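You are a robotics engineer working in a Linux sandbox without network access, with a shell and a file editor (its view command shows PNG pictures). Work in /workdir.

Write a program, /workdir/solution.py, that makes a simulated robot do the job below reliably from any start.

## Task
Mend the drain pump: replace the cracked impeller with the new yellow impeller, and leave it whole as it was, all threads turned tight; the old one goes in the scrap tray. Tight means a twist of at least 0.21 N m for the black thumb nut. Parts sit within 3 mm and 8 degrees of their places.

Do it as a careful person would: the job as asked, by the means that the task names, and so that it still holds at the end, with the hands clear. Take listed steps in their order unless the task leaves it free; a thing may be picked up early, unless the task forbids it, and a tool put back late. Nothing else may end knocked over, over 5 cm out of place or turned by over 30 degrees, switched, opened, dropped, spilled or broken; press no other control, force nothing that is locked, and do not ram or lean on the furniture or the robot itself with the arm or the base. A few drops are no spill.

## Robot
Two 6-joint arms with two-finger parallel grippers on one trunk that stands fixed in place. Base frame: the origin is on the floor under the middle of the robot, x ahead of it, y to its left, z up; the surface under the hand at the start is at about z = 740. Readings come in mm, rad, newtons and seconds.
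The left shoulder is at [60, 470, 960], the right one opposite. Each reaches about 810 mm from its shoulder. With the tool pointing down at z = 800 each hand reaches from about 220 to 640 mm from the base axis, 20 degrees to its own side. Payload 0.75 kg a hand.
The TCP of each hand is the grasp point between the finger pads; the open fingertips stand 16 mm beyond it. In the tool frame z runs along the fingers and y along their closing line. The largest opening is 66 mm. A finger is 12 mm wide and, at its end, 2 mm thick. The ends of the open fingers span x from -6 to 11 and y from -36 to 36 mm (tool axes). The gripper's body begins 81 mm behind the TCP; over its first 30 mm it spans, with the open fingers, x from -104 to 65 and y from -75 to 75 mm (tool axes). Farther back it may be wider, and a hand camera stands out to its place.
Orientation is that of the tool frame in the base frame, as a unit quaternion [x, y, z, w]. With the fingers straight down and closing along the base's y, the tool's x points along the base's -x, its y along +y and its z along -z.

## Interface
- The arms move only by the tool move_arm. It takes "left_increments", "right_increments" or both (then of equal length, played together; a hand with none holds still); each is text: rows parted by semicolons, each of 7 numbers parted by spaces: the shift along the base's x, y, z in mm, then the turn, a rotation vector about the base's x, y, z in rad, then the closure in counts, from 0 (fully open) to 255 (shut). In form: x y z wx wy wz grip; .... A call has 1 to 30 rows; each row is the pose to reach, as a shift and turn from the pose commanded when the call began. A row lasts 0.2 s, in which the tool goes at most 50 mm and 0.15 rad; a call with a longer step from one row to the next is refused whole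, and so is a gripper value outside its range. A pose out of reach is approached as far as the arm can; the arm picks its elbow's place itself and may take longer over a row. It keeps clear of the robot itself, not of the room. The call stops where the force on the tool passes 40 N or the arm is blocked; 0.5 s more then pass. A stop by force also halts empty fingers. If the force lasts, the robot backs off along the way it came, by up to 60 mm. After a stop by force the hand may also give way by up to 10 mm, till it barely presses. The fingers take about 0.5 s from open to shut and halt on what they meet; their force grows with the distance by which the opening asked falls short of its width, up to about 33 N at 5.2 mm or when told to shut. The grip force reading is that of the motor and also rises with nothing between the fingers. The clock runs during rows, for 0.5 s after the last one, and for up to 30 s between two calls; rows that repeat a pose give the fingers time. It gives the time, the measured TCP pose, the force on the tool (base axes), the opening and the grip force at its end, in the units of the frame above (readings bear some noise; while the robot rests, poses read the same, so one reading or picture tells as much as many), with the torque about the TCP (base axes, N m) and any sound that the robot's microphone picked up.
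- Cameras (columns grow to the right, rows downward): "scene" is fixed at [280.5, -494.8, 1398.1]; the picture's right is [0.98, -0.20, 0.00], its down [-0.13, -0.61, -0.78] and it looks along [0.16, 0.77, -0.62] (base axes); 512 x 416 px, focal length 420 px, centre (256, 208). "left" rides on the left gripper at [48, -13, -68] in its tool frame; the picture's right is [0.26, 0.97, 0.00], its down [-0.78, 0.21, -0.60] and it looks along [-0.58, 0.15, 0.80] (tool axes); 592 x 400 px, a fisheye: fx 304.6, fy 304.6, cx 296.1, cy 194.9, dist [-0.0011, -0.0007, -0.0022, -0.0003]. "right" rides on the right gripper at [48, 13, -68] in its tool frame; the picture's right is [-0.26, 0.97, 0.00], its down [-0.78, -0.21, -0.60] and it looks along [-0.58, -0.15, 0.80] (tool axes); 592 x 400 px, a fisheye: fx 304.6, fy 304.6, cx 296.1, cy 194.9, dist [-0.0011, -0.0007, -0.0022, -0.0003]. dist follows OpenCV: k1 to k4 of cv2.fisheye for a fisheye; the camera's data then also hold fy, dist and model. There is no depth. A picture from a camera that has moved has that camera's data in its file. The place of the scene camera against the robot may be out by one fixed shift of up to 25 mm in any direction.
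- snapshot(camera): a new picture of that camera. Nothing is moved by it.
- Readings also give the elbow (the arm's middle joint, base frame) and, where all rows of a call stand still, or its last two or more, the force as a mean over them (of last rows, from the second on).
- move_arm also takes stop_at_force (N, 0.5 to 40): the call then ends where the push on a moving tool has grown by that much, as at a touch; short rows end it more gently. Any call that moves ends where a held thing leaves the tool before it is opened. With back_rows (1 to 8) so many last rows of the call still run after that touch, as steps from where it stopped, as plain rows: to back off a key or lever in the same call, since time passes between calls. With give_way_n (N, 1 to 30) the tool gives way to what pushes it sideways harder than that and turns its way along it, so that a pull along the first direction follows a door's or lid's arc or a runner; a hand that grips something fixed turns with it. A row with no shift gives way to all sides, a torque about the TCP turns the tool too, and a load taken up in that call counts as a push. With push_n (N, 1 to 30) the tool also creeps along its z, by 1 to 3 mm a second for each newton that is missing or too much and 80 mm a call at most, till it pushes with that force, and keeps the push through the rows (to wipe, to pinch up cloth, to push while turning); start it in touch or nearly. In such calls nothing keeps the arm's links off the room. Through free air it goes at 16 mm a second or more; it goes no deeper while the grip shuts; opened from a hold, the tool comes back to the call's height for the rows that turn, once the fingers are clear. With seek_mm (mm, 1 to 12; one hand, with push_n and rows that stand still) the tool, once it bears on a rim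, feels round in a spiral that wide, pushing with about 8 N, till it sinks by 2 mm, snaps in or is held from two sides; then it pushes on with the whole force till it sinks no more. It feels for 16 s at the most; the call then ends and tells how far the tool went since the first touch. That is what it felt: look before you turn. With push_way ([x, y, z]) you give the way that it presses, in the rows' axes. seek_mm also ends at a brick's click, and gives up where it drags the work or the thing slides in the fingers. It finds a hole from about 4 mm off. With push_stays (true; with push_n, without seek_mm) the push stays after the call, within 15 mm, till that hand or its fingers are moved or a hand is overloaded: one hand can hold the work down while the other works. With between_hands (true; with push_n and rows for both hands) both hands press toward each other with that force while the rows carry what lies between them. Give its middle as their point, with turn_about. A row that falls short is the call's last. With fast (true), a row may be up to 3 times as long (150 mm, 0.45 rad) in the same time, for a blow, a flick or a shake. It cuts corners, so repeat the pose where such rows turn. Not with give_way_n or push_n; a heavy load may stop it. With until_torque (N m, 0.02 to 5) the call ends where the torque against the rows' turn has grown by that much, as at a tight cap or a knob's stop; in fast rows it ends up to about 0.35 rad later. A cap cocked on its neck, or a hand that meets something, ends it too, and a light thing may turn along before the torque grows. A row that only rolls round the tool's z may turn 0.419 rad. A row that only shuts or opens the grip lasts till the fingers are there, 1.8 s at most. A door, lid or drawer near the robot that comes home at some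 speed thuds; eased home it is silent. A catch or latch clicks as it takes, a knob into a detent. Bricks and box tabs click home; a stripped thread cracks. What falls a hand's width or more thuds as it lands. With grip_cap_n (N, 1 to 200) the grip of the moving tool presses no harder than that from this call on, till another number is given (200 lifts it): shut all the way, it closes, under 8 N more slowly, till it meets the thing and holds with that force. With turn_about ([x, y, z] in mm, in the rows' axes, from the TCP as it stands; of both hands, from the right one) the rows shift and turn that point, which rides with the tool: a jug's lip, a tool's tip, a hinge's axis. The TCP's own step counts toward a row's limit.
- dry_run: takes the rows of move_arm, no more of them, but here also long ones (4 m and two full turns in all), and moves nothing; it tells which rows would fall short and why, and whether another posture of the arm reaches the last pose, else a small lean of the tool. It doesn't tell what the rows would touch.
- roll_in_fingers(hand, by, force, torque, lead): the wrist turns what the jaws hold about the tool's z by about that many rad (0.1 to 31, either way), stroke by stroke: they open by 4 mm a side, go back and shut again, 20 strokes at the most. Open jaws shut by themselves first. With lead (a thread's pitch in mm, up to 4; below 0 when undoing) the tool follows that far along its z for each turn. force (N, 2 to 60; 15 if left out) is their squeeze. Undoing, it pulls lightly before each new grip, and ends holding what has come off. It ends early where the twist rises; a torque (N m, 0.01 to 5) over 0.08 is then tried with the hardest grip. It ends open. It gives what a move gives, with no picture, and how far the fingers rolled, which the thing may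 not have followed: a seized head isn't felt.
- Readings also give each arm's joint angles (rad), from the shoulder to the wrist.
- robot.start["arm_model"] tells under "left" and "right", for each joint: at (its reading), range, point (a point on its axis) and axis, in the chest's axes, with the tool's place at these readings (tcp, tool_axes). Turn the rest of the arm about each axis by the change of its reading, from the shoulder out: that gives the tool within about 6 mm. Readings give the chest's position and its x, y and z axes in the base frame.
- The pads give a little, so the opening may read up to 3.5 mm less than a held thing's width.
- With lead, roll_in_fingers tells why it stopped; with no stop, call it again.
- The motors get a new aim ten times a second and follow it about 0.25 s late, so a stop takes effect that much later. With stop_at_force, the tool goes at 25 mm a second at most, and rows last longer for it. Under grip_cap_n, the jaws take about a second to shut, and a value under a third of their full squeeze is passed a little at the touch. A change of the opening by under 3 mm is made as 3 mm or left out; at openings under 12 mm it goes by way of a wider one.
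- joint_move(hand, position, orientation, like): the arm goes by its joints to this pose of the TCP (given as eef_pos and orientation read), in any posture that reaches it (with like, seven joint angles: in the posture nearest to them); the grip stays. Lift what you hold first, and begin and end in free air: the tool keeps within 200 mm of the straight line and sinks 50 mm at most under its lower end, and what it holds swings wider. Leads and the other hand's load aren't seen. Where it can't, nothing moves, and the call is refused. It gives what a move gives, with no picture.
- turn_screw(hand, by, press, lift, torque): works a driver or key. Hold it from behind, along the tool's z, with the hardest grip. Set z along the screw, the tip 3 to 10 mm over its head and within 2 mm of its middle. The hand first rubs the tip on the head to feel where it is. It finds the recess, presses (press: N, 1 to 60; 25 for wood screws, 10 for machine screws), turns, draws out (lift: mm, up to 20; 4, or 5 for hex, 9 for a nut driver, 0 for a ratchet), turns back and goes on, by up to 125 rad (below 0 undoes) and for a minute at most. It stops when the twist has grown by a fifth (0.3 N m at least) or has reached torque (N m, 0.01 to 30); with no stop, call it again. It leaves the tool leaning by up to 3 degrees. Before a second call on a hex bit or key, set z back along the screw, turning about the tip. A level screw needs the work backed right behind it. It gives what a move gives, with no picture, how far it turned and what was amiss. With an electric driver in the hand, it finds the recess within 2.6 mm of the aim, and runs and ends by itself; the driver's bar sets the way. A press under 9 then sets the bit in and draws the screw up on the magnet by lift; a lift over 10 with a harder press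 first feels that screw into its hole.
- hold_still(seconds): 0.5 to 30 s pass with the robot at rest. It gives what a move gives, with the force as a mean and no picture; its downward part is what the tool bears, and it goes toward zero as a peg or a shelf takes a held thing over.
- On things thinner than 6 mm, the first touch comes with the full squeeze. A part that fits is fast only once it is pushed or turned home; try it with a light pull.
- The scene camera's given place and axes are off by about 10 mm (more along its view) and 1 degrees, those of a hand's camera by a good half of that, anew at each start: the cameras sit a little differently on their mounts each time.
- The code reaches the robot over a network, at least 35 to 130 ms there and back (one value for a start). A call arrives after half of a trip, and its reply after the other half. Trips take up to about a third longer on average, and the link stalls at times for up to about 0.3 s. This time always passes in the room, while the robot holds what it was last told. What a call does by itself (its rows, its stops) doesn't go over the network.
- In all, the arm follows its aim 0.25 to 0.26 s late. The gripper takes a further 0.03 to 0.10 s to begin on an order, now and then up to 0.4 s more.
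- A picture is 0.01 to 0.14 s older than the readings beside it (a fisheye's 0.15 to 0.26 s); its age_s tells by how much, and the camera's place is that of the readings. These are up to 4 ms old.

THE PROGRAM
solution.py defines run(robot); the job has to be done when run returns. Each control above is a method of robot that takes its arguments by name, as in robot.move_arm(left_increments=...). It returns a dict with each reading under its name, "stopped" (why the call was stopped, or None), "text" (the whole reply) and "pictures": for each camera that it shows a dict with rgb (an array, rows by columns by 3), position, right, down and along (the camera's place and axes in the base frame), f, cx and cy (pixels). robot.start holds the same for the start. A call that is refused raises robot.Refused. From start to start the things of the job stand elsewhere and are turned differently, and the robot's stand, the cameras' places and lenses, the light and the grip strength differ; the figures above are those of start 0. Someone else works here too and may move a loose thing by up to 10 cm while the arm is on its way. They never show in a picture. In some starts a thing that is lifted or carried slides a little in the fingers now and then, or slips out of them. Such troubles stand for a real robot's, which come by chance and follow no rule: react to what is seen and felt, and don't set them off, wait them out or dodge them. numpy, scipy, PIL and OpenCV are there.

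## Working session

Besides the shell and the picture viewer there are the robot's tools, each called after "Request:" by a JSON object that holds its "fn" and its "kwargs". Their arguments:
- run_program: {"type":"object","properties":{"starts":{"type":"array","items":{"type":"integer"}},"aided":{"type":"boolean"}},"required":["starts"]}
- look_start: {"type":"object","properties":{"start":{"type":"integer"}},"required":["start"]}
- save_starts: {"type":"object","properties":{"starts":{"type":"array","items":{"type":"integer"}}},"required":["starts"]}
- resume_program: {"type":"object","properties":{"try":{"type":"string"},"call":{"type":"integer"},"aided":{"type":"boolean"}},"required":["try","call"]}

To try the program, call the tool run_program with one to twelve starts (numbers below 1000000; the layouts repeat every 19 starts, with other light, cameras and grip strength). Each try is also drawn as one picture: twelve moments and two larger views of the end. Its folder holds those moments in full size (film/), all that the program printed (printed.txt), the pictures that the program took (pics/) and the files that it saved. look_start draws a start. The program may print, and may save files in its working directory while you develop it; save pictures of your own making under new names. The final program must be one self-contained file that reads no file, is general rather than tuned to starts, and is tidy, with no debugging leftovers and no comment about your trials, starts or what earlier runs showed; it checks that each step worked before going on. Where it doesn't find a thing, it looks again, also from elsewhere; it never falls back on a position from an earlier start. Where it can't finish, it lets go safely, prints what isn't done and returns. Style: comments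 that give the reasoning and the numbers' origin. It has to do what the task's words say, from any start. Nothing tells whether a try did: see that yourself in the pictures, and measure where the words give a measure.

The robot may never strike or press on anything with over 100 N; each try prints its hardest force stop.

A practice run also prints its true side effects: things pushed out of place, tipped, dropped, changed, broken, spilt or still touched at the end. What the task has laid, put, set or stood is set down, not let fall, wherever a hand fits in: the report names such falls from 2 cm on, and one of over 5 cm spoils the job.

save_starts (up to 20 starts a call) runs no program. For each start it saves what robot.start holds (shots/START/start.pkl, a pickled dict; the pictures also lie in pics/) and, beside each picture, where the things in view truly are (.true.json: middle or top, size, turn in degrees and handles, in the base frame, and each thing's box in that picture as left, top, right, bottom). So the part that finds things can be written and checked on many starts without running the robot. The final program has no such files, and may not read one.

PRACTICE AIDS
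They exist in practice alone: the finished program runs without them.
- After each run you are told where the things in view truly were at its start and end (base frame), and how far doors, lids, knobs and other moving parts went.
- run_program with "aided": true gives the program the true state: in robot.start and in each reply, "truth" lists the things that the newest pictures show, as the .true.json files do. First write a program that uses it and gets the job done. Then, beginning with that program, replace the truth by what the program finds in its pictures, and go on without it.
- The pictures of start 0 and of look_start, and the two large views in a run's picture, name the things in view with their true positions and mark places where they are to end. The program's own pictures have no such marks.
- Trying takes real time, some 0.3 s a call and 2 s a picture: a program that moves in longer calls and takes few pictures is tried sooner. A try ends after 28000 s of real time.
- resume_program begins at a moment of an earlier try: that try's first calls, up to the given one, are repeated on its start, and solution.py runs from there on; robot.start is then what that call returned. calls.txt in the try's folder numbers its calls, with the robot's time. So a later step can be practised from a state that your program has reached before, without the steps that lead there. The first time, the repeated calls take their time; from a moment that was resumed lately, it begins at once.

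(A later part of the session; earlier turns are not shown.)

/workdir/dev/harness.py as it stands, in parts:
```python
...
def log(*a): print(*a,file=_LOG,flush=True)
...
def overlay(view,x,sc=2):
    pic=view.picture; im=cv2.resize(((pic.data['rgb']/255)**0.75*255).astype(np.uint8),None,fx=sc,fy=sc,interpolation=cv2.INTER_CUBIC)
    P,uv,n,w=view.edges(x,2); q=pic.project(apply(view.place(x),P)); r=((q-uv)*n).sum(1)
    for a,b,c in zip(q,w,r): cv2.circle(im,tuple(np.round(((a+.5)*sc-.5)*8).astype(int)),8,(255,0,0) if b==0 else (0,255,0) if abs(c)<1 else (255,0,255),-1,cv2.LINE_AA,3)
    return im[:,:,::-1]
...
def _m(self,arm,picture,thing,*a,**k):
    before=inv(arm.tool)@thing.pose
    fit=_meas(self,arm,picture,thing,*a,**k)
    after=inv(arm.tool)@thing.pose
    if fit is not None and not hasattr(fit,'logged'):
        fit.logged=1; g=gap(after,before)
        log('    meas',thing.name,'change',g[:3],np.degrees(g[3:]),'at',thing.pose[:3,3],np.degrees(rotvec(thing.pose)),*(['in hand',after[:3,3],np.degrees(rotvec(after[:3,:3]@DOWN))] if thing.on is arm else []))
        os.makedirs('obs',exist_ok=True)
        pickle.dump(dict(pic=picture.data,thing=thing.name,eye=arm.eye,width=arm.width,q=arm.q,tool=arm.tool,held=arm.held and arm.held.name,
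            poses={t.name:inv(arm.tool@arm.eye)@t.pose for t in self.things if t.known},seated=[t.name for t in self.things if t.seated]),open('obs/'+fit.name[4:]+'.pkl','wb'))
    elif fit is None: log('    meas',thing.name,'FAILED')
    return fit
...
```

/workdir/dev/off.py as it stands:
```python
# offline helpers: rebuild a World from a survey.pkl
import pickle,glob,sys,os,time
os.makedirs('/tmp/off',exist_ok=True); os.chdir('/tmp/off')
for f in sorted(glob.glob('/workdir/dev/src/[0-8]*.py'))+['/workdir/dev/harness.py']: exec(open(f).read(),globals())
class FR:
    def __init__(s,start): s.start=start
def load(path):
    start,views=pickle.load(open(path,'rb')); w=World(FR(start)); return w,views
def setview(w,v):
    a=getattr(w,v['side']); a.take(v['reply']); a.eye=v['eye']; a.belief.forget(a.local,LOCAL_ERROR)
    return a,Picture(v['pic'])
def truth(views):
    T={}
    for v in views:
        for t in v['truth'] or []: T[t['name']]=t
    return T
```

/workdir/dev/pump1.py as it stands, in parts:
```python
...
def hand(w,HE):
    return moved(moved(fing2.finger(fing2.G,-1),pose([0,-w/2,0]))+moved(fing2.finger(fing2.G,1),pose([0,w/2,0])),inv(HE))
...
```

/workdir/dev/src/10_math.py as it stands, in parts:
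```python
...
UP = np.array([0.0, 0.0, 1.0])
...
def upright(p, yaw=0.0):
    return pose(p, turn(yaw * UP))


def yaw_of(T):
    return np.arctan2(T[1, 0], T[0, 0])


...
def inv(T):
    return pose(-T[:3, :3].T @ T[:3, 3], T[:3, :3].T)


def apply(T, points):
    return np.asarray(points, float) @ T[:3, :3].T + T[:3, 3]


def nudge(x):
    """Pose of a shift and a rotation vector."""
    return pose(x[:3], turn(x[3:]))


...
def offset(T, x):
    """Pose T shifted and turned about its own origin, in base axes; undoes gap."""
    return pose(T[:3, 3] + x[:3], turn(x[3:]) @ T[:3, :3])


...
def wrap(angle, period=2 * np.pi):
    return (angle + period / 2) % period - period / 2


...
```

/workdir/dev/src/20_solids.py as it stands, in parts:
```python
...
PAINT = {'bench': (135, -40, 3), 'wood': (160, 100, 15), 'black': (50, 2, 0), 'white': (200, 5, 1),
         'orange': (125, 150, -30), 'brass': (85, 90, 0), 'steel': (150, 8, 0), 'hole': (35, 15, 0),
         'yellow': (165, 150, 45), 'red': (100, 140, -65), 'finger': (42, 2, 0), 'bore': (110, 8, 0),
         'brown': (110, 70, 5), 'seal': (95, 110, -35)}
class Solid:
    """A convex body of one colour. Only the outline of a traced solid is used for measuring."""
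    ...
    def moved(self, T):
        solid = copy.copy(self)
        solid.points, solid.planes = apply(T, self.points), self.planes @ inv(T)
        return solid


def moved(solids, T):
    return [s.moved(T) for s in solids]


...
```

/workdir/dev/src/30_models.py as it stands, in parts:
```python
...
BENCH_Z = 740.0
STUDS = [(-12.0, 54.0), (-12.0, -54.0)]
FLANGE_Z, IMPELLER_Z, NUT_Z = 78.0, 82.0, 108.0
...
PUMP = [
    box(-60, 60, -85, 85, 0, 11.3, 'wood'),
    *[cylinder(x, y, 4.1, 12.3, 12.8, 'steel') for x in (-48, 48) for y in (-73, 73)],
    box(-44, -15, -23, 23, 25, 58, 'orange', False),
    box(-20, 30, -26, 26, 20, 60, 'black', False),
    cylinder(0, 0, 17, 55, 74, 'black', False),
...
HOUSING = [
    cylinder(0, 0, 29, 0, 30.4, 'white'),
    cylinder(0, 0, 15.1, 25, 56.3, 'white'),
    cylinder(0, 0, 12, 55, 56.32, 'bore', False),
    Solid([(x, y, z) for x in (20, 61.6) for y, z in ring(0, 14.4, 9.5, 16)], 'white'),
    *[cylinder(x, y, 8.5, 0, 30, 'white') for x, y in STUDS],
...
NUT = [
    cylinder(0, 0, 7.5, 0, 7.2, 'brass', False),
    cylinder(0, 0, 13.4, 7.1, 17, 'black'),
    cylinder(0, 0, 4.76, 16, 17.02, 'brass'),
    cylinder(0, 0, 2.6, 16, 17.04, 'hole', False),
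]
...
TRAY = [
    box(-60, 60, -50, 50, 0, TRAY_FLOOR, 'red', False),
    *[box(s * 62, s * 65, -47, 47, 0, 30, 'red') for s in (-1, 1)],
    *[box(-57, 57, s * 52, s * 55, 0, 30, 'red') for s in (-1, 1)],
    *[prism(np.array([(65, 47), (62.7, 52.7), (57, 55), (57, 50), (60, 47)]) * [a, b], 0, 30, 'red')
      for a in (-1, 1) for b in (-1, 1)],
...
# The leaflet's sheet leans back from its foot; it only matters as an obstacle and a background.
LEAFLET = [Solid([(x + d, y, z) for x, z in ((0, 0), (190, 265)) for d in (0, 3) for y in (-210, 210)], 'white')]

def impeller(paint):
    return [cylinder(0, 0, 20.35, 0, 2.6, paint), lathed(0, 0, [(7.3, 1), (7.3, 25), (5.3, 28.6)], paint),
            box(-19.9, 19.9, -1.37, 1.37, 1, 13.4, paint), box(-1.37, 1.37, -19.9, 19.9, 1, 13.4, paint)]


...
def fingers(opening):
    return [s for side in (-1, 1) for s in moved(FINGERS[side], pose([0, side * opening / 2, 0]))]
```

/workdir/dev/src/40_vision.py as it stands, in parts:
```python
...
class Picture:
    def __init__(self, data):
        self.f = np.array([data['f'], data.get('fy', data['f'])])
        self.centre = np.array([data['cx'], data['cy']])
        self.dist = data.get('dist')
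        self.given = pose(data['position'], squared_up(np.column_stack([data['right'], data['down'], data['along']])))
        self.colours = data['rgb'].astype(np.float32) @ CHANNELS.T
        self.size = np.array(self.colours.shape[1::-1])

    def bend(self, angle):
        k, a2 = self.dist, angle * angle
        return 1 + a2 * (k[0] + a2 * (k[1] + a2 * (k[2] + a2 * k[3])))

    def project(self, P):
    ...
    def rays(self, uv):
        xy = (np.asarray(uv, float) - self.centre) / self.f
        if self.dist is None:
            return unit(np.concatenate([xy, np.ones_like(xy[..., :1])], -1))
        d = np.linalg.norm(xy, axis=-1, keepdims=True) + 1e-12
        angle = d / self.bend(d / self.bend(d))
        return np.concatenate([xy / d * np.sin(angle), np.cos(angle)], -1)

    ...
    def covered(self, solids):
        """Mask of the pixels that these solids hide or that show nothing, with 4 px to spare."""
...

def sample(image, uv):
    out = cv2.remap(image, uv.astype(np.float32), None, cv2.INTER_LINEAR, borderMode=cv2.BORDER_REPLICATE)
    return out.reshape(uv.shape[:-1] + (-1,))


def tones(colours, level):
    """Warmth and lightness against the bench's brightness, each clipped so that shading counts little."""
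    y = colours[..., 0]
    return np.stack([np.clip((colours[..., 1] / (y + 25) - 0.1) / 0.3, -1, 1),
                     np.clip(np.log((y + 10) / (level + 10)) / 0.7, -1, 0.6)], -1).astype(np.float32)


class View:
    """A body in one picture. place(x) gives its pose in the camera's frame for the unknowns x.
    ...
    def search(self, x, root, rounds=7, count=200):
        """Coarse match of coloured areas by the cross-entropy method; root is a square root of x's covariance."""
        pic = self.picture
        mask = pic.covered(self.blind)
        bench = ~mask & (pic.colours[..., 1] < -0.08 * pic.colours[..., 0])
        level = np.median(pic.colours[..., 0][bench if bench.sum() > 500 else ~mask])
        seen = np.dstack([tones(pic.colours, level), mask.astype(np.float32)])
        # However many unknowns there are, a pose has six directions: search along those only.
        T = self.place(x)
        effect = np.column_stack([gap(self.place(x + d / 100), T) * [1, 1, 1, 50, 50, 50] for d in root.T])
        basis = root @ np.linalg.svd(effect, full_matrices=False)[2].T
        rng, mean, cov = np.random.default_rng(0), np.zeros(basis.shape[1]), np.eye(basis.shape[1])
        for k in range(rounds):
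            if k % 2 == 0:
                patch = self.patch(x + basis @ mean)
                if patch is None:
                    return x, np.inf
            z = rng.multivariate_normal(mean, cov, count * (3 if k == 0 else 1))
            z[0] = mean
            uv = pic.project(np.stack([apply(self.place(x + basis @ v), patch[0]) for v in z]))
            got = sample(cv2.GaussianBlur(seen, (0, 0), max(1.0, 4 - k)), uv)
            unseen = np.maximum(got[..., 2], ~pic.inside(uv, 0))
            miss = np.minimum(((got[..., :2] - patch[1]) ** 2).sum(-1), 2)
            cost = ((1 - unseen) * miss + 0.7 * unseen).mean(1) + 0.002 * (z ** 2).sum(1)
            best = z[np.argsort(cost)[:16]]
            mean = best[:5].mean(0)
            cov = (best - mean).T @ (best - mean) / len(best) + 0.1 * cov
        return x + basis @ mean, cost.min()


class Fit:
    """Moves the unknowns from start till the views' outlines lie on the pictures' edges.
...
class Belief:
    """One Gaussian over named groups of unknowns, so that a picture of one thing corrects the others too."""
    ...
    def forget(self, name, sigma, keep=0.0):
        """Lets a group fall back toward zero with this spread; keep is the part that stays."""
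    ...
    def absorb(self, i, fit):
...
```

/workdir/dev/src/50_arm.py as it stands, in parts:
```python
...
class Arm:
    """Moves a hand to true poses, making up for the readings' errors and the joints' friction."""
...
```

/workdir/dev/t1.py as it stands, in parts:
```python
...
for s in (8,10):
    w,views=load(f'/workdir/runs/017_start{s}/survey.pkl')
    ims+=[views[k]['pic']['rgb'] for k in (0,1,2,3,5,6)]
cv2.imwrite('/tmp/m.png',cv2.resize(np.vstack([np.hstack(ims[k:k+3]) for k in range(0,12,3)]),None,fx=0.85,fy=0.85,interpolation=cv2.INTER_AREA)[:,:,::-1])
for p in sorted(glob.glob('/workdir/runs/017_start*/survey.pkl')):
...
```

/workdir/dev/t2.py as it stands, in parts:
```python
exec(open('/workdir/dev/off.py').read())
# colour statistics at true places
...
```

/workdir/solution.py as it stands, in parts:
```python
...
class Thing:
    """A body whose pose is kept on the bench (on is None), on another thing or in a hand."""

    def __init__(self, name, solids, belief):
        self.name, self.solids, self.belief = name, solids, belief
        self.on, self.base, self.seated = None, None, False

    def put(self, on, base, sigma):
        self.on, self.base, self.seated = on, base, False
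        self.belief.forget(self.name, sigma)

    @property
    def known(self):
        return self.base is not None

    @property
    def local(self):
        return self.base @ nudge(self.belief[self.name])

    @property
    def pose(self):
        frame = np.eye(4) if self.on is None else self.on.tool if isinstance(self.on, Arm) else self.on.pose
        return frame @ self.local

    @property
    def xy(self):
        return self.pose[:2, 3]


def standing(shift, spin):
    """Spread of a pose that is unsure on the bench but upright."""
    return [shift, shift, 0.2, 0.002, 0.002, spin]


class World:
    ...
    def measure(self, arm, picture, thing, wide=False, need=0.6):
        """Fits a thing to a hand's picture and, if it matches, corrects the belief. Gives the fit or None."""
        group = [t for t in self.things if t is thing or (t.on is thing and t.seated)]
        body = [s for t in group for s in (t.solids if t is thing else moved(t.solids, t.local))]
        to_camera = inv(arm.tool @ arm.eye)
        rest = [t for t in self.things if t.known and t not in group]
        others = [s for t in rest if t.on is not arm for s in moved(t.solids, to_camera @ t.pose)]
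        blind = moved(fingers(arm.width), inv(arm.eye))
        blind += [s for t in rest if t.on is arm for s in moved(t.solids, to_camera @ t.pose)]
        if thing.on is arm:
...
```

Request:
{"fn": "run_program", "kwargs": {"starts": [3,9], "aided": true}}

```text
start 3: the program ran to its end; ended at 78 s after 74 calls; force stops 0; side effects: none; picture: runs/018_start3/film.png
truly, at the start (base frame, mm): yellow impeller middle [355.0, 121.0, 754.0], turned 161.0 degrees; pump housing middle [506.0, 150.0, 846.0], turned -90.0 degrees; black thumb nut middle [478.0, 204.0, 856.0], turned -90.0 degrees; black thumb nut middle [478.0, 96.0, 856.0], turned -90.0 degrees; cracked impeller middle [490.0, 150.0, 836.0], turned -90.0 degrees; drain scrap top [402.0, -120.0, 744.0], turned 48.0 degrees; scrap tray middle [402.0, -120.0, 755.0], turned 48.0 degrees
truly, at the end (base frame, mm): yellow impeller middle [355.0, 121.0, 754.0], turned 161.0 degrees; pump housing middle [506.0, 150.0, 846.0], turned -90.0 degrees; black thumb nut middle [478.0, 204.0, 856.0], turned -90.0 degrees; black thumb nut middle [478.0, 96.0, 856.0], turned -90.0 degrees; cracked impeller middle [490.0, 150.0, 836.0], turned -90.0 degrees; drain scrap top [402.0, -120.0, 744.0], turned 48.0 degrees; scrap tray middle [402.0, -120.0, 755.0], turned 48.0 degrees; pump leaflet middle [761.0, 166.0, 873.0], turned -80.0 degrees

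start 9: the program ran to its end; ended at 59 s after 55 calls; force stops 0; side effects: none; picture: runs/018_start9/film.png
truly, at the start (base frame, mm): yellow impeller middle [521.0, -39.0, 754.0], turned -153.0 degrees; pump housing middle [506.0, 150.0, 846.0], turned -90.0 degrees; black thumb nut middle [478.0, 204.0, 856.0], turned -90.0 degrees; black thumb nut middle [478.0, 96.0, 856.0], turned -90.0 degrees; drain scrap top [464.0, -204.0, 744.0], turned -64.0 degrees; scrap tray middle [464.0, -204.0, 755.0], turned -64.0 degrees
truly, at the end (base frame, mm): yellow impeller middle [521.0, -39.0, 754.0], turned -153.0 degrees; pump housing middle [506.0, 150.0, 846.0], turned -90.0 degrees; black thumb nut middle [478.0, 204.0, 856.0], turned -90.0 degrees; black thumb nut middle [478.0, 96.0, 856.0], turned -90.0 degrees; drain scrap top [464.0, -204.0, 744.0], turned -64.0 degrees; scrap tray middle [464.0, -204.0, 755.0], turned -64.0 degrees; pump leaflet middle [751.0, 138.0, 873.0], turned -78.0 degrees
```

```bash
cd /workdir/runs; grep -A7 '^R' 018_start3/log.txt; python3 - <<'EOF'
import pickle,numpy as np
np.set_printoptions(precision=1,suppress=True,linewidth=200)
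for s in (3,9):
    o=pickle.load(open(f'/workdir/runs/018_start{s}/k.pkl','rb'))
    d=np.array([r[1]-r[2] for r in o]); tau=np.array([r[6].T@np.r_[r[4],r[5]*1000] for r in o])/1000
    for j in range(6):
        A=np.c_[d[:,j],np.ones(len(d))]; c=np.linalg.lstsq(A,-tau[:,j],rcond=None)[0]; print(s,j,c,'res',np.std(A@c+tau[:,j]).round(2),'range',np.ptp(d[:,j]).round(3))
    if s==3:
        for r in o: print(r[0],r[7],r[4],(r[1]-r[2])[1:3]*1000,r[3][1:3]*1000)
EOF
```

```text
R [[-3.05  3.05]
 [-1.82  1.22]
 [ 0.03  3.11]
 [-3.05  3.05]
 [-1.83  2.2 ]
 [-3.05  3.05]] 199.7425593107286 605.7695153315269 [ 60.  470.1 960.1]
3 0 [ 3.1 -0.1] res 0.21 range 0.01
3 1 [203.6   2.4] res 1.45 range 0.079
3 2 [184.4   1.2] res 0.84 range 0.039
3 3 [ 6.4 -0. ] res 0.07 range 0.014
3 4 [42.3  0.1] res 0.39 range 0.02
3 5 [ 5.4 -0. ] res 0.04 range 0.022
free [324.6 440.5 844.5] [ 1.2 -1.   2.4] [-2.4  1.5] [-9.2 -3.9]
free [327.5 440.3 787.8] [ 0.9 -1.5  2.2] [-3.9  3.4] [-13.8  -4.3]
sink [325.7 440.3 785.4] [0.2 0.5 2.4] [-6.2  0.1] [-13.8  -4.3]
sink [325.1 440.3 783.8] [ 0.6 -0.2  2.8] [-4.1  0.8] [-13.8  -4.3]
sink [324.2 440.4 781.6] [0.7 1.  2.2] [-4.8 -1.2] [-13.8  -4.3]
sink [323.3 440.7 780. ] [ 1.8 -0.7  2.4] [-4.3  0.8] [-13.8  -4.3]
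sink [322.6 440.8 778.7] [ 1.5 -1.   3. ] [-2.1 -0.8] [-13.8  -4.3]
sink [321.9 440.9 777.9] [1.3 0.6 2.2] [-1.3  0.8] [-13.8  -4.3]
sink [320.8 441.  776.6] [ 1.  -1.3  2.2] [-2.7 -0.4] [-13.8  -4.3]
sink [319.9 441.1 775.5] [ 1.3 -0.8  2.1] [-1.7 -1.3] [-13.8  -4.3]
sink [319.3 441.  774.2] [ 0.2 -0.4  2.7] [-3.3  0.6] [-13.8  -4.3]
sink [318.9 441.1 773.5] [ 1.8 -0.4  2.8] [-1.7  1.1] [-13.8  -4.3]
sink [318.2 441.2 772.6] [1.6 0.3 2.5] [-1.9  0.5] [-13.8  -4.3]
sink [317.6 441.  771.6] [2.2 0.  2.2] [-3.2  1.7] [-13.8  -4.3]
sink [317.1 441.3 770.9] [2.2 0.  2.1] [-1.  -0.4] [-13.8  -4.3]
sink [317.1 441.3 770.1] [0.6 0.4 2.8] [-3.5  3.5] [-13.8  -4.3]
sink [316.8 441.3 769.1] [ 0.2 -0.7  2.8] [-2.7  0.8] [-13.8  -4.3]
sink [316.5 441.4 767.8] [1.3 0.8 2.1] [-4.8  2.2] [-13.8  -4.3]
sink [316.8 441.2 767.1] [ 0.7 -0.9  2.3] [-2.6  2.4] [-13.8  -4.3]
sink [316.4 441.4 766.1] [ 1.2 -0.2  3.3] [-3.8  2.5] [-13.8  -4.3]
sink [316.4 441.3 765.3] [-0.2  0.   3.1] [-3.1  2.2] [-13.8  -4.3]
sink [316.4 441.3 764.4] [ 0.  -0.2  2.4] [-3.5  2.6] [-13.8  -4.3]
sink [316.3 441.3 763.5] [ 1.6 -0.5  2.6] [-3.3  1.9] [-13.8  -4.3]
sink [315.  441.3 762. ] [ 0.1 -0.8  1.8] [-3.6 -2.2] [-13.8  -4.3]
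sink [315.7 441.5 761.4] [ 1.4 -1.1  2.6] [-2.8  2.9] [-13.8  -4.3]
sink [315.6 441.6 760.6] [ 0.2 -0.1  2.2] [-3.7  2.9] [-13.8  -4.3]
sink [315.6 441.5 759.7] [0.8 0.1 3.1] [-2.8  1. ] [-13.8  -4.3]
press 0 [316.2 440.9 759.7] [ 1.2 -0.9 -4.2] [-13.5  -4.7] [-13.8  -4.3]
press 2 [316.2 441.2 759.7] [ 0.2 -1.4  1.6] [-1.9  0.6] [-13.8  -4.3]
press 4 [314.6 441.3 758.3] [2.5 0.1 2.8] [-0.9 -1.9] [-13.8  -4.3]
press 6 [313.2 441.3 757. ] [ 1.6 -1.1  1.9] [-1.2 -1. ] [-13.8  -4.3]
press 8 [312.7 441.7 756.2] [ 1.3 -0.8  5. ] [ 0.7 -0.1] [-13.8  -4.3]
press 10 [312.6 441.8 756.1] [-0.8 -0.9  7.9] [4.1 2.6] [-13.8  -4.3]
press 12 [312.7 441.9 756.1] [ 2.6 -1.5 10.6] [8.3 4.8] [-13.8  -4.3]
press 14 [312.7 442.  756. ] [ 0.9 -1.3 13.4] [12.8  5.9] [-13.8  -4.3]
press 16 [312.8 442.  755.9] [ 2.7 -1.2 20.2] [16.6  8. ] [-13.8  -4.3]
press 18 [312.8 442.  755.9] [ 2.5 -0.4 24.5] [20.7 10.1] [-13.8  -4.3]
press 20 [312.7 442.1 755.9] [ 1.5 -0.6 25.7] [25.3 11.7] [-13.8  -4.3]
press 22 [312.8 442.1 755.9] [ 2.5 -0.8 28.6] [29.3 14.1] [-13.8  -4.3]
press 12 [312.7 441.9 756.1] [ 1.6 -1.9 12.9] [8.4 4.7] [-13.8  -4.3]
press 6 [312.7 441.8 756.2] [ 0.5 -1.7  1.7] [-4.2 -1.1] [-13.8  -4.3]
press 0 [313.6 441.8 758.3] [ 0.2 -1.  -4.3] [-16.9  -9.3] [-13.8  -4.3]
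rise [315.3 441.5 760.2] [-0.5 -0.7 -2.8] [-18.1  -8.8] [-13.8  -4.3]
rise [316.7 441.  761.6] [-0.7 -1.4 -4.3] [-20.3  -8.8] [-13.8  -4.3]
rise [319.7 440.4 763.9] [ 1.3 -0.9 -3.7] [-17.   -9.3] [-13.8  -4.3]
rise [322.6 440.3 766.1] [ 0.9 -0.9 -4.2] [-17.4  -9.9] [-13.8  -4.3]
rise [325.4 439.8 768.6] [ 0.5 -0.8 -4.1] [-16.8  -9.6] [-13.8  -4.3]
free [557.5 521.4 842.3] [-8.7 -0.8  0.5] [ -5.3 -21.8] [-13.5 -11.4]
free [558.6 520.6 786.7] [ 2.6 -0.7  2.4] [-7.  -3.4] [-17.4 -11.4]
sink [553.6 519.9 776.7] [0.8 0.5 2. ] [-5.8 -7.6] [-17.4 -11.4]
sink [549.  519.4 767.9] [1.7 0.1 2.6] [-6.4 -3. ] [-17.4 -11.4]
sink [545.2 518.6 759. ] [ 0.5 -0.4  2. ] [-7.9 -1.6] [-17.4 -11.4]
sink [543.9 518.5 755.9] [ 0.5  0.  10.2] [ 2.9 -0.2] [-17.4 -11.4]
sink [543.9 518.5 755.8] [-5.2 -1.1 11.7] [8.3 0.9] [-17.4 -11.4]
press 0 [543.8 518.4 756. ] [-3.7 -0.2  2.7] [-17.3 -10.9] [-17.4 -11.4]
press 2 [543.8 518.4 755.9] [-1.2 -0.2  8.9] [ 4.4 -0.5] [-17.4 -11.4]
press 4 [543.9 518.5 755.8] [ 1.4  0.5 12.8] [12.1  3.8] [-17.4 -11.4]
press 6 [543.9 518.5 755.7] [ 1.2  0.3 18.1] [20.6  6.4] [-17.4 -11.4]
press 8 [544.  518.6 755.6] [ 1.   0.4 20.7] [28.3 10.7] [-17.4 -11.4]
press 10 [544.  518.6 755.6] [ 0.5 -0.3 25. ] [36.6 14.1] [-17.4 -11.4]
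press 12 [544.1 518.7 755.4] [-5.6 -0.4 31.8] [44.7 17.4] [-17.4 -11.4]
press 12 [544.1 518.7 755.4] [-5.4 -1.7 31.1] [44.7 17.4] [-17.4 -11.4]
press 6 [544.1 518.5 755.7] [-1.5  0.3 19.8] [17.  13.4] [-17.4 -11.4]
press 0 [544.  518.4 755.9] [0.9 0.  3. ] [-20.   -5.9] [-17.4 -11.4]
rise [546.8 518.6 760.4] [ 0.8 -0.7 -4.2] [-32.4 -17.1] [-17.4 -11.4]
rise [549.  519.3 764.6] [-0.3  0.4 -3.2] [-34.7 -14.5] [-17.4 -11.4]
rise [551.5 519.2 768.9] [-0.2 -1.  -4.4] [-32.7 -18.3] [-17.4 -11.4]
rise [553.7 519.3 773.5] [ 0.5 -0.9 -2.7] [-34.5 -14.1] [-17.4 -11.4]
rise [556.4 519.6 777.9] [-0.9 -0.7 -3.8] [-33.9 -16.2] [-17.4 -11.4]
9 0 [25.3  0. ] res 0.24 range 0.006
9 1 [198.4   2.9] res 1.51 range 0.082
9 2 [152.7   1. ] res 0.6 range 0.048
9 3 [16.4 -0. ] res 0.1 range 0.008
9 4 [69.5 -0.2] res 0.58 range 0.023
9 5 [ 4.6 -0. ] res 0.04 range 0.008
```

```bash
cd /workdir/runs; python3 - <<'EOF'
import re,glob,numpy as np,pickle
np.set_printoptions(precision=1,suppress=True,linewidth=200)
for d in sorted(glob.glob('017_*')):
    out=[]
    for side in 'lr':
        F=[eval(re.search(r' F(\[.*?\])',l).group(1))+eval(re.search(r' T(\[.*?\])',l).group(1)) for l in open(d+'/log.txt') if f'move_arm {side}' in l]
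        out.append(np.abs(F).max(0)*[1,1,1,10,10,10])
    print(d,*out)
o=pickle.load(open(f'/workdir/runs/018_start9/k.pkl','rb'))
for r in o:
    if r[0] in('free','rise') or r[0] in ('press 6','press 12'): print(r[0],r[7],r[4],(r[1]-r[2])[1:5]*1000,(r[6].T@np.r_[r[4],r[5]*1000])[1:5]/1000)
EOF
```

```text
017_start0 [10.4  8.8  4.8  0.8  1.3  1.1] [9.6 8.1 3.7 0.7 0.9 0.9]
017_start1 [11.3  9.8  4.7  0.9  1.1  0.8] [9.2 7.5 3.8 1.1 1.2 1. ]
017_start10 [10.2  8.6  5.2  0.7  1.1  0.8] [9.4 7.1 4.  0.8 0.6 0.9]
017_start2 [10.6  7.9  4.8  1.   0.9  0.9] [8.4 7.1 4.1 0.6 1.2 0.7]
017_start3 [10.1  7.6  4.   0.9  1.3  1. ] [9.  6.9 4.2 0.7 0.9 1.4]
017_start5 [10.2  9.9  4.6  0.8  0.9  0.8] [4.5 6.9 2.5 1.1 1.2 1. ]
017_start6 [9.4 7.5 3.6 0.7 1.1 1.1] [7.9 6.8 3.5 0.9 1.4 1.2]
017_start7 [9.8 8.7 4.3 0.7 1.1 0.8] [8.3 7.8 4.4 0.5 1.  1.2]
017_start8 [9.4 8.1 3.7 1.1 0.8 1.2] [9.3 7.9 4.9 0.7 1.1 1. ]
017_start9 [10.1  8.4  4.7  0.7  1.2  1.1] [9.9 6.9 4.4 0.9 1.1 1.2]
free [323.3 439.9 845.4] [ 0.7 -0.8  1.9] [ 3.  -1.3 -1.7 -9.4] [-0.5 -0.7  0.2 -0.1]
free [326.4 440.9 786.6] [ 2.4 -0.3  2. ] [ 1.9 -0.2  2.4 -8.9] [-0.9 -1.4 -0.  -0.4]
press 6 [320.1 441.9 755.9] [-2.3 -0.2 25.7] [13.9  0.3  2.7 -7.5] [-6.1 -1.7  0.1  0.9]
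press 12 [320.1 442.  755.9] [-2.3 -0.8 30.6] [ 27.    6.    0.4 -10.4] [-7.4 -2.3  0.1  0.9]
press 12 [320.1 442.  755.9] [-1.6 -0.1 30. ] [ 27.    6.    0.4 -10.4] [-7.4 -2.6  0.1  0.7]
press 6 [320.1 442.  756. ] [-3.  -0.6 21. ] [14.2  0.2  0.4 -7.8] [-5.  -1.1  0.1  0.7]
rise [321.7 441.5 756.6] [ 0.7 -0.4 -3.8] [-16.2 -12.1   0.1   1.4] [ 0.9  0.2  0.  -0.1]
rise [322.9 441.4 756.6] [-0.4  0.7 -2.3] [-18.4 -12.6   0.5   1.3] [ 0.8  0.6 -0.1  0.1]
rise [323.6 441.4 757.1] [-1.1  0.5 -4.1] [-16.5 -12.8   0.4  -3. ] [ 1.4  1.1 -0.   0.3]
rise [324.5 441.5 757.3] [-0.2 -1.  -3.9] [-17.3 -13.3  -0.8  -0.3] [1.1 0.6 0.1 0.1]
rise [325.7 441.  757.6] [-2.8 -0.2 -2.6] [-18.8 -10.3  -0.9  -5. ] [1.3 1.6 0.  0.6]
free [557.1 519.8 841.3] [-8.2 -1.4  0.1] [ -6.4 -26.5  -2.4   9.4] [0.9 2.6 0.2 1.6]
free [559.6 520.5 788.9] [ 2.3 -0.6  2.1] [-6.  -2.2 -1.9 -1.5] [-1.4 -1.3  0.2 -0.4]
press 6 [545.7 519.4 755.9] [-3.6 -0.1 18.7] [18.7 10.3  0.3 -9.7] [-8.3 -2.9 -0.1  1.1]
press 12 [545.8 519.5 755.7] [-6.4 -0.9 31. ] [ 42.7  21.9   0.1 -13.3] [-13.8  -4.7   0.    1.8]
press 12 [545.8 519.5 755.7] [-7.6 -1.5 30.7] [ 42.7  21.9   0.1 -13.3] [-13.4  -4.2   0.2   2. ]
press 6 [545.8 519.4 755.8] [-4.1 -1.1 21.4] [18.7 10.1  0.3 -8.9] [-9.6 -3.4  0.2  1.1]
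rise [548.6 519.7 761.4] [ 2.4  0.5 -4. ] [-34.6 -10.1   0.2  -6.3] [ 1.6  0.1 -0.  -0.5]
rise [551.7 519.9 765.8] [-2.  -0.9 -4.2] [-39.1  -5.2  -0.5 -10.3] [2.4 1.7 0.1 0.3]
rise [553.8 520.1 769.7] [-1.1 -0.1 -5.3] [-33.5 -19.   -0.7   3.9] [2.8 1.6 0.  0.1]
rise [556.7 520.5 774.3] [ 1.3  0.  -3.9] [-35.7 -12.3   1.1  -2.7] [ 1.8  0.6  0.  -0.2]
rise [559.5 520.6 777.8] [-1.3 -0.8 -4. ] [-37.2 -14.   -0.8   0.8] [2.2 1.4 0.1 0.2]
```

```bash
cd /workdir/dev; python3 - <<'EOF'
s=open('src/40_vision.py').read()
s=s.replace('''        self.size = np.array(self.colours.shape[1::-1])
''','''        self.size = np.array(self.colours.shape[1::-1])
        # The blue bench fills much of every picture: its brightness stands for the exposure.
        y = self.colours[..., 0]
        bench = (self.colours[..., 1] < -0.04 * y) & (y > 70) & (y < 225)
        self.bench = np.median(self.colours[bench], axis=0) if bench.sum() > 500 else np.array(PAINT['bench'])
''',1)
s=s.replace('''

def sample(image, uv):''','''
    def painted(self, paint):
        """Mask of the pixels that are nearer to this paint than to any other of the scene's main ones."""
        def hue(c, level):
            y = c[..., :1]
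            return np.concatenate([c[..., 1:] * [1, 2] / (y + 25), 0.4 * np.log((y + 10) / (level + 10))], -1)

        names = ['bench', 'black', 'white', 'yellow', 'red', 'wood', 'orange']
        marks = hue(np.array([PAINT[name] for name in names]), PAINT['bench'][0])
        marks[0] = hue(self.bench, self.bench[0])
        seen = hue(cv2.GaussianBlur(self.colours, (0, 0), 1), self.bench[0])
        return (seen @ marks.T - (marks ** 2).sum(1) / 2).argmax(-1) == names.index(paint)


def sample(image, uv):''',1)
s=s.replace('''        mask = pic.covered(self.blind)
        bench = ~mask & (pic.colours[..., 1] < -0.08 * pic.colours[..., 0])
        level = np.median(pic.colours[..., 0][bench if bench.sum() > 500 else ~mask])
        seen = np.dstack([tones(pic.colours, level), mask.astype(np.float32)])
''','''        seen = np.dstack([tones(pic.colours, pic.bench[0]), pic.covered(self.blind).astype(np.float32)])
''',1)
open('src/40_vision.py','w').write(s)
EOF
cat > src/60_world.py <<'EOF'
# ----------------------------------------------------------------------------- what is where

class Thing:
    """A body whose pose is kept on the bench (on is None), on another thing or in a hand.

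    paint is the colour by which it is looked for; it looks the same again after a turn by period.
    """

    def __init__(self, name, solids, belief, paint, period):
        self.name, self.solids, self.belief, self.paint, self.period = name, solids, belief, paint, period
        self.on, self.base, self.seated = None, None, False
        self.points = np.vstack([s.points for s in solids])

    def put(self, on, base, sigma):
        self.on, self.base, self.seated = on, base, False
        self.belief.forget(self.name, sigma)

    def lose(self):
        self.on, self.base, self.seated = None, None, False

    @property
    def known(self):
        return self.base is not None

    @property
    def local(self):
        return self.base @ nudge(self.belief[self.name])

    @property
    def pose(self):
        frame = np.eye(4) if self.on is None else self.on.tool if isinstance(self.on, Arm) else self.on.pose
        return frame @ self.local

    @property
    def xy(self):
        return self.pose[:2, 3]


def standing(shift, spin):
    """Spread of a pose that is unsure on the bench but upright."""
    return [shift, shift, 0.2, 0.002, 0.002, spin]


class World:
    def __init__(self, robot):
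        self.robot, self.belief = robot, Belief()
        self.left, self.right = Arm(robot, 'left', self.belief), Arm(robot, 'right', self.belief)
        self.pump = Thing('pump', PUMP, self.belief, 'wood', 2 * np.pi)
        self.housing = Thing('pump housing', HOUSING, self.belief, 'white', 2 * np.pi)
        self.nuts = [Thing(name + ' thumb nut', NUT, self.belief, 'black', 0) for name in ('first', 'second')]
        self.old = Thing('cracked impeller', impeller('brown'), self.belief, 'wood', np.pi / 2)
        self.new = Thing('yellow impeller', impeller('yellow'), self.belief, 'yellow', np.pi / 2)
        self.tray = Thing('scrap tray', TRAY, self.belief, 'red', np.pi)
        self.leaflet = Thing('leaflet', LEAFLET, self.belief, 'white', 2 * np.pi)
        self.things = [self.pump, self.housing, *self.nuts, self.old, self.new, self.tray, self.leaflet]
        self.seat(self.housing, pose(FLANGE_Z * UP))
        self.seat(self.old, pose(IMPELLER_Z * UP))
        for nut, stud in zip(self.nuts, STUDS):
            self.seat(nut, pose([*stud, NUT_Z]))

    def seat(self, part, place):
        part.put(self.pump, place, [0.1] * 3 + [0.001] * 3)
        part.seated = True

    def placed(self, but=()):
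        """The things whose poses are known."""
        return [t for t in self.things if t.known and t not in but and (t.on is not self.pump or self.pump.known)]

    def view(self, arm, picture, thing):
        """The thing, with what is seated on it, in a hand's picture; and the unknowns on which that depends."""
        group = [t for t in self.things if t is thing or (t.on is thing and t.seated)]
        body = [s for t in group for s in (t.solids if t is thing else moved(t.solids, t.local))]
        to_camera = inv(arm.tool @ arm.eye)
        rest = self.placed(but=group)
        others = [s for t in rest if t.on is not arm for s in moved(t.solids, to_camera @ t.pose)]
        blind = moved(fingers(arm.width), inv(arm.eye))
        blind += [s for t in rest if t.on is arm for s in moved(t.solids, to_camera @ t.pose)]
        if thing.on is arm:
            names = [thing.name]

            def place(x):
                return inv(arm.eye) @ thing.base @ nudge(x)
        else:
            stack = [thing] if thing.on is None else [thing.on, thing]
            names = [arm.lasting, arm.local] + [t.name for t in stack]
            error_map, read = arm.error_map(arm.q), picture.given @ inv(arm.mount)

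            def place(x):
                T = inv(offset(read, error_map @ x[:15]) @ arm.eye)
                for t, part in zip(stack, x[15:].reshape(-1, 6)):
                    T = T @ t.base @ nudge(part)
                return T
        return View(picture, body, place, others, blind), *self.belief.part(names)

    def measure(self, arm, picture, thing, wide=False, need=0.6):
        """Fits a thing to a hand's picture and, if it matches, corrects the belief. Gives the fit or None."""
        view, i, mean, root = self.view(arm, picture, thing)
        start = view.search(mean, root)[0] if wide else mean
        fit = Fit([view], start, mean, root, (8, 5, 3, 2, 2) if wide else (6, 4, 3, 2, 2))
        if fit.share < need or fit.count < 15:
            return None if wide else self.measure(arm, picture, thing, True, need)
        self.belief.absorb(i, fit)
        return fit

    def spots(self, arm, picture, thing):
        """Places on the bench under the patches of a thing's colour that nothing known accounts for."""
        camera = arm.tool @ arm.eye
        known = [s for t in self.placed(but=[thing]) for s in moved(t.solids, inv(camera) @ t.pose)]
        mask = picture.painted(thing.paint) & ~picture.covered(known + moved(fingers(arm.width + 2), inv(arm.eye)))
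        size = np.ptp(thing.points, axis=0)
        mask = cv2.morphologyEx(mask.astype(np.uint8), cv2.MORPH_OPEN, np.ones((3, 3), np.uint8))
        mask = cv2.morphologyEx(mask, cv2.MORPH_CLOSE, np.ones((3 + int(size.max() / 8),) * 2, np.uint8))
        _, _, stats, middles = cv2.connectedComponentsWithStats(mask)
        found = []
        for area, ray in zip(stats[1:, cv2.CC_STAT_AREA], picture.rays(middles[1:]) @ camera[:3, :3].T):
            distance = (BENCH_Z + size[2] / 3 - camera[2, 3]) / min(ray[2], -1e-3)
            p = camera[:3, 3] + distance * ray
            filled = area * (distance / picture.f[0]) ** 2 / (size[0] * size[1])
            if 0.15 < filled < 3 and ray[2] < -0.45 and 150 < p[0] < 950 and abs(p[1]) < 750:
                found.append((abs(np.log(filled)), p[:2]))
        return [p for _, p in sorted(found, key=lambda f: f[0])[:4]]

    def find(self, arm, picture, thing):
        """Looks for a thing anywhere on the bench in this picture."""
        thing.lose()
        size, tries = np.ptp(thing.points, axis=0).max(), []
        middle = (thing.points.min(0) + thing.points.max(0)) / 2 * [1, 1, 0]
        for xy in self.spots(arm, picture, thing):
            for yaw in [0] if thing is self.leaflet else np.arange(0, thing.period + 1e-3, np.pi / 4)[:-1].tolist() or [0]:
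                thing.put(None, upright([*xy, BENCH_Z], yaw) @ pose(-middle), standing(0.2 * size, 0.3))
                view, _, mean, root = self.view(arm, picture, thing)
                x, cost = view.search(mean, root, rounds=5, count=100)
                T = arm.tool @ arm.eye @ view.place(x)
                tries.append((cost, upright([*T[:2, 3], BENCH_Z], yaw_of(T))))
        log('   tries',thing.name,np.sort([t[0] for t in tries])[:6])
        for cost, T in sorted(tries, key=lambda t: t[0])[:3]:
            thing.put(None, T, standing(25 + 0.1 * size, 0.2))
            if cost < 0.7 and self.measure(arm, picture, thing, need=0.7):
                return True
        thing.lose()
        return False
EOF
cat > t3.py <<'EOF'
exec(open('/workdir/dev/off.py').read())
import builtins
def log(*a):
    if V: print(*a)
V='-v' in sys.argv
ss=[a for a in sys.argv[1:] if a!='-v'] or [0,1,2,3,5,6,7,8,9,10]
for s in ss:
    w,views=load(f'/workdir/runs/017_start{s}/survey.pkl'); T=truth(views); t0=time.time(); ev=[]
    for k in (2,1,3,0,6,7):
        a,pic=setview(w,views[k]); pic.n=int(s)*10+k
        if np.allclose(a.eye,a.mount): continue
        for t in (w.leaflet,w.pump,w.tray,w.new):
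            log(k,t.name)
            if t.known: ev.append(t.name[0]+'%d'%k+('+' if w.measure(a,pic,t) else '-'))
            else: ev.append(t.name[0].upper()+'%d'%k+('+' if w.find(a,pic,t) else '-'))
    def err(t,name,d=(0,0,0),y0=0):
        if not t.known: return 'none'
        c=T[name]; return np.r_[apply(t.pose,d)[:2]-c['centre'][:2],np.degrees(wrap(yaw_of(t.pose)-np.radians(c['yaw']+y0),t.period))].round(0)
    print(s,'%.1fs'%(time.time()-t0),err(w.leaflet,'pump leaflet',(96,0,0),90),err(w.pump,'pump housing',(16,0,0),90),err(w.tray,'scrap tray'),err(w.new,'yellow impeller'),' '.join(ev))
EOF
python3 t3.py
```

```text
0 7.2s none [-1.  1.  0.] [-0.  1. -0.] [-1.  0. -2.] L2- P2+ S2+ Y2+ L1- p1+ s1+ y1+ L3- p3+ s3- y3- L0- p0+ s0- y0+ L6- p6+ s6+ y6+ L7- p7- s7+ y7-
1 5.8s none [ 7. -4. -0.] [ 6. -5. -1.] [ 6. -3. -2.] L2- P2+ S2+ Y2- L1- p1+ s1+ Y1+ L3- p3+ s3- y3- L0- p0+ s0+ y0+ L6- p6- s6+ y6+ L7- p7+ s7- y7-
2 4.2s none [3. 8. 1.] [8. 3. 0.] [5. 9. 0.] L2- P2+ S2+ Y2+ L1- p1+ s1+ y1+ L3- p3+ s3- y3+ L0- p0+ s0- y0-Traceback (most recent call last):
  File "/workdir/dev/t3.py", line 15, in <module>
    else: ev.append(t.name[0].upper()+'%d'%k+('+' if w.find(a,pic,t) else '-'))
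                                                     ~~~~~~^^^^^^^^^
  File "<string>", line 138, in find
  File "<string>", line 51, in _m
  File "<string>", line 31, in pose
  File "<string>", line 32, in pose
  File "<string>", line 27, in local
  File "<string>", line 223, in __getitem__
KeyError: 'pump'
```

```bash
cd /workdir/dev; sed -i 's/for t in self.things if t.known},seated/for t in self.placed()},seated/' harness.py; cat > t4.py <<'EOF'
exec(open('/workdir/dev/off.py').read())
ims=[]
for s in (0,7,8):
    w,views=load(f'/workdir/runs/017_start{s}/survey.pkl'); T=truth(views)
    for k in (2,1):
        a,pic=setview(w,views[k])
        (w.measure if w.pump.known else w.find)(a,pic,w.pump)
    c=T['pump leaflet']
    for k in (2,1,6):
        a,pic=setview(w,views[k])
        w.measure(a,pic,w.pump,True)
        w.leaflet.put(None,upright([*c['centre'][:2],740],np.radians(c['yaw']+90))@pose([-96,0,0]),standing(5,0.02))
        view,i,mean,root=w.view(a,pic,w.leaflet); im=overlay(view,mean,1).copy()
        m=pic.painted('white'); im[m&(np.indices(m.shape).sum(0)%4==0)]=(255,0,0)
        print(s,k,w.spots(a,pic,w.leaflet)); w.leaflet.lose(); ims.append(im)
cv2.imwrite('/tmp/m.png',cv2.resize(np.vstack([np.hstack(ims[k:k+3]) for k in range(0,9,3)]),None,fx=0.85,fy=0.85,interpolation=cv2.INTER_AREA))
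EOF
python3 t4.py
```

```text
0 2 [array([804.43, 153.12])]
0 1 [array([815.61, 184.9 ])]
0 6 []
7 2 [array([854.62, 148.89])]
7 1 []
7 6 []
8 2 [array([742.63, 125.51])]
8 1 [array([731.23, 150.46])]
8 6 [array([793.08, -77.33])]
```

View /tmp/m.png

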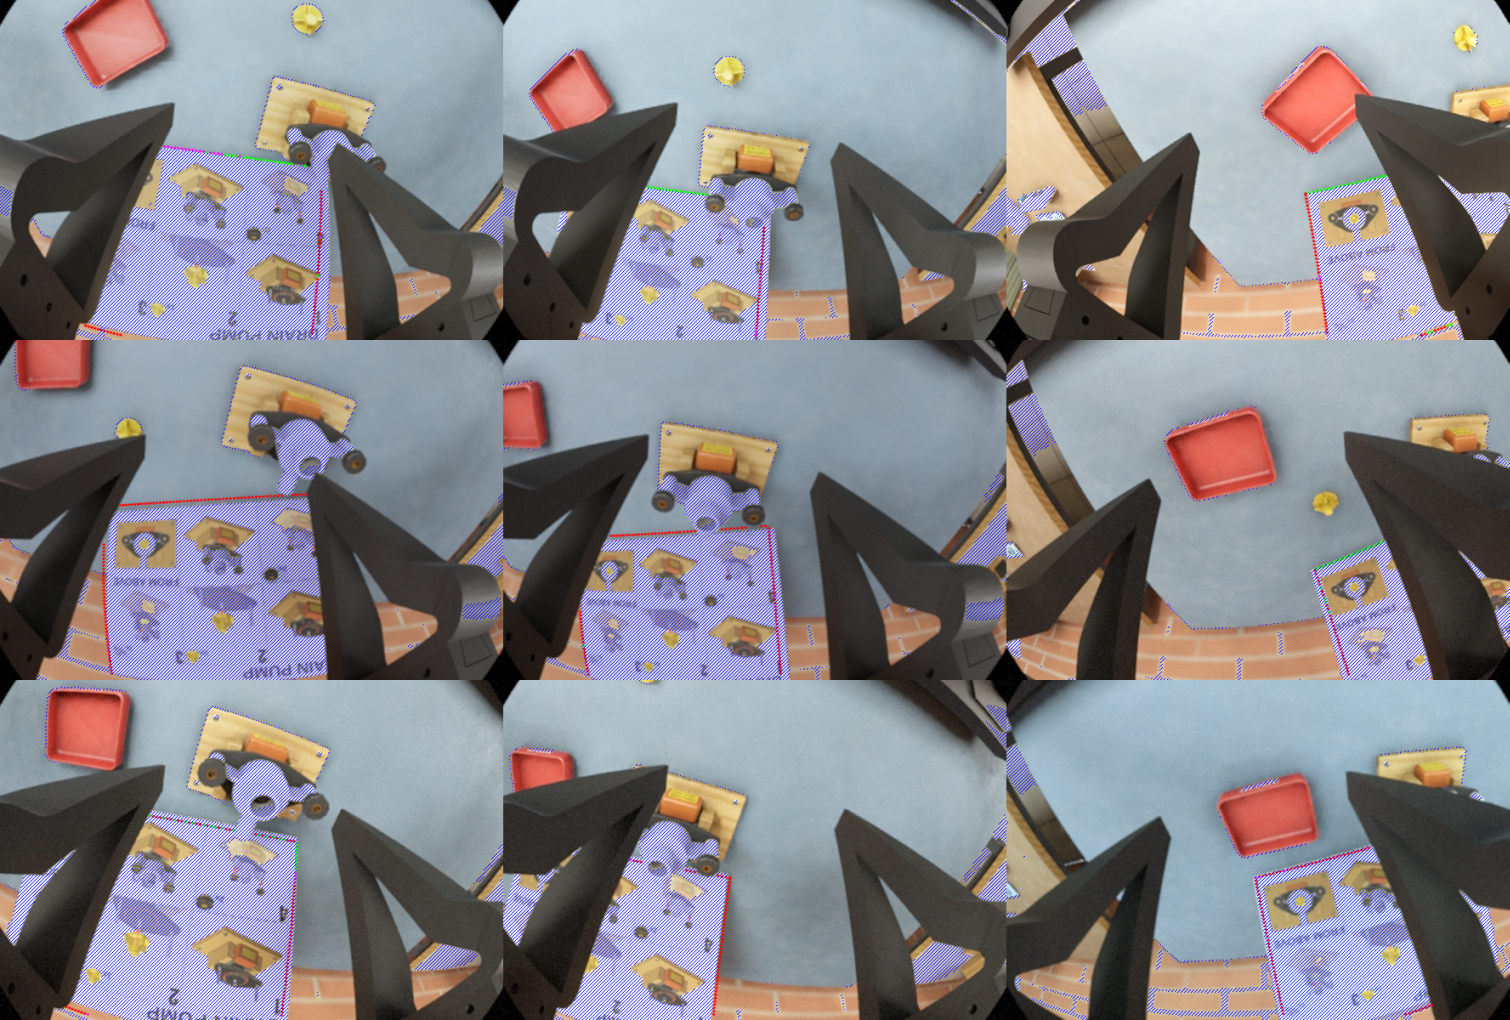

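```bash
cd /workdir/dev; cat > t5.py <<'EOF'
exec(open('/workdir/dev/off.py').read())
os.environ['NOFIT']='1'
def sheet(hw,slope,top): return [Solid([(x + d, y, z) for x, z in ((0, 0), (slope*top, top)) for d in (0, 1) for y in (-hw, hw)], 'white')]
data=[]
for s in (0,1,5,6,8,10):
    w,views=load(f'/workdir/runs/017_start{s}/survey.pkl'); T=truth(views)
    for k in (2,1,3,0,6,7):
        a,pic=setview(w,views[k])
        for t in (w.pump,w.tray): (w.measure if t.known else w.find)(a,pic,t)
    data.append((w,views,T['pump leaflet']))
for hw,slope,top in [(210,.717,265),(216,.717,300),(216,.6,300),(216,.65,300),(213,.65,300),(210,.65,300),(210,.6,300),(210,.55,300),(213,.6,300),(210,.6,270),(210,.6,285)]:
    sh=[];su=[]
    for w0,views,c in data:
        w=copy.deepcopy(w0); w.leaflet.solids=sheet(hw,slope,top)
        w.leaflet.put(None,upright([*c['centre'][:2],740],np.radians(c['yaw']+90))@pose([-96,0,0]),standing(10,0.03))
        for k in (2,1,6,7):
            a,pic=setview(w,views[k]); f=w.measure(a,pic,w.leaflet,need=0.2)
            if f: sh.append(f.count); su.append(f.surprise)
    print(hw,slope,top,np.sum(sh),np.mean(su))
EOF
python3 t5.py
```

```text
210 0.717 265 1005 1.4693917622383212
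216 0.717 300 1126 1.621278808990101
216 0.6 300 1300 1.609390703057246
216 0.65 300 1259 1.8248573330756854
213 0.65 300 1281 1.6654631715912311
210 0.65 300 1157 1.7907372045575656
210 0.6 300 1243 1.7125961118446134
210 0.55 300 1222 1.51781567598431
213 0.6 300 1264 1.2448285950774722
210 0.6 270 1276 1.7294045402692808
210 0.6 285 1246 1.7127133573128661
```

```bash
cd /workdir/dev; python3 - <<'EOF'
s=open('src/30_models.py').read()
a=s.index('LEAFLET = '); b=s.index('\n',a)
s=s[:a]+"""LEAFLET = [Solid([(0.6 * z + d, y, z) for z in heights for d in (0, 2) for y in (-214, 214)], 'white', traced)
           for heights, traced in (((0, 150), True), ((150, 295), False))]"""+s[b:]
open('src/30_models.py','w').write(s)
EOF
python3 t3.py -v 7 | grep -A3 -E 'leaflet$' | head -30; python3 t3.py | cut -c1-150
```

```text
2 leaflet
   tries leaflet [0.38]
    fit/0072_001 share 0.04 n 3 surprise 0.2
    fit/0072_002 share 0.28 n 25 surprise 0.8
--
1 leaflet
   tries leaflet []
1 pump
    fit/0071_008 share 0.91 n 207 surprise 1.2
--
3 leaflet
   tries leaflet [0.6]
    fit/0073_012 share 0.12 n 12 surprise 1.2
    fit/0073_013 share 0.13 n 13 surprise 1.5
--
0 leaflet
   tries leaflet []
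0 pump
    fit/0070_019 share 0.94 n 51 surprise 0.8
0 5.4s none [-1.  1.  0.] [-0.  1. -0.] [-1.  0. -2.] L2- P2+ S2+ Y2+ L1- p1+ s1+ y1+ L3- p3+ s3- y3- L0- p0+ s0- y0+ L6- p6+ s6+ y6+ L7- p7- s7+ y7-
1 5.6s none [ 7. -4. -0.] [ 6. -5. -1.] [ 6. -3. -2.] L2- P2+ S2+ Y2- L1- p1+ s1+ Y1+ L3- p3+ s3- y3- L0- p0+ s0+ y0+ L6- p6- s6+ y6+ L7- p7+ s7- y7-
2 3.5s [-15. -64.  -4.] [-21. -35.  -5.] [-55. -36.  -5.] [-28. -46.  -6.] L2+ P2+ S2+ Y2+ l1+ p1+ s1- y1- l3+ p3+ s3- y3+ l0+ p0+ s0- y0-
3 3.1s [13. 16.  1.] [10. 11.  1.] [ 13.  21. -89.] [10.  8. 20.] L2+ P2+ S2+ Y2- l1+ p1+ s1- Y1+ l3+ p3+ s3- y3- l0+ p0+ s0- y0-
5 5.2s none [ 5.  1. -0.] [ 4. -2. -0.] [ 4.  2. 37.] L2- P2+ S2- Y2- L1- p1+ S1+ Y1+ L3- p3+ s3- y3- L0- p0+ s0- y0- L6- p6+ s6+ y6- L7- p7+ s7- y7-
6 4.2s [3. 4. 0.] [-0.  4.  0.] [ 4.  1. -1.] [-1.  3.  1.] L2+ P2+ S2+ Y2+ l1+ p1+ s1- y1+ l3+ p3+ s3- y3- l0+ p0+ s0- y0+ l6+ p6- s6+ y6+ l7- p7+ s7
7 5.5s none [ 7. 11.  1.] [  3.  15. -89.] [11. 11.  3.] L2- P2+ S2+ Y2+ L1- p1+ s1+ y1- L3- p3+ s3- y3- L0- p0+ s0- y0-
8 6.4s [4. 6. 1.] [0. 5. 1.] [4. 1. 1.] none L2- P2+ S2+ Y2- L1- p1+ s1+ Y1- L3+ p3+ s3- Y3- l0- p0+ s0- Y0- l6+ p6+ s6+ Y6- l7+ p7+ s7+ Y7-
9 4.5s [  2. -11.  -1.] [-0. -5. -1.] [-3. -8. -1.] [-2. -6. -1.] L2- P2+ S2+ Y2+ L1+ p1+ s1+ y1- l3+ p3+ s3- y3- l0+ p0+ s0- y0-
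10 4.7s [7. 2. 0.] [4. 3. 0.] [ 6. -1. -1.] [ 5.  3. -2.] L2+ P2+ S2+ Y2+ l1+ p1+ s1+ y1- l3+ p3+ s3- y3- l0+ p0+ s0- y0- l6+ p6+ s6+ y6- l7- p7+ s7+ 
```

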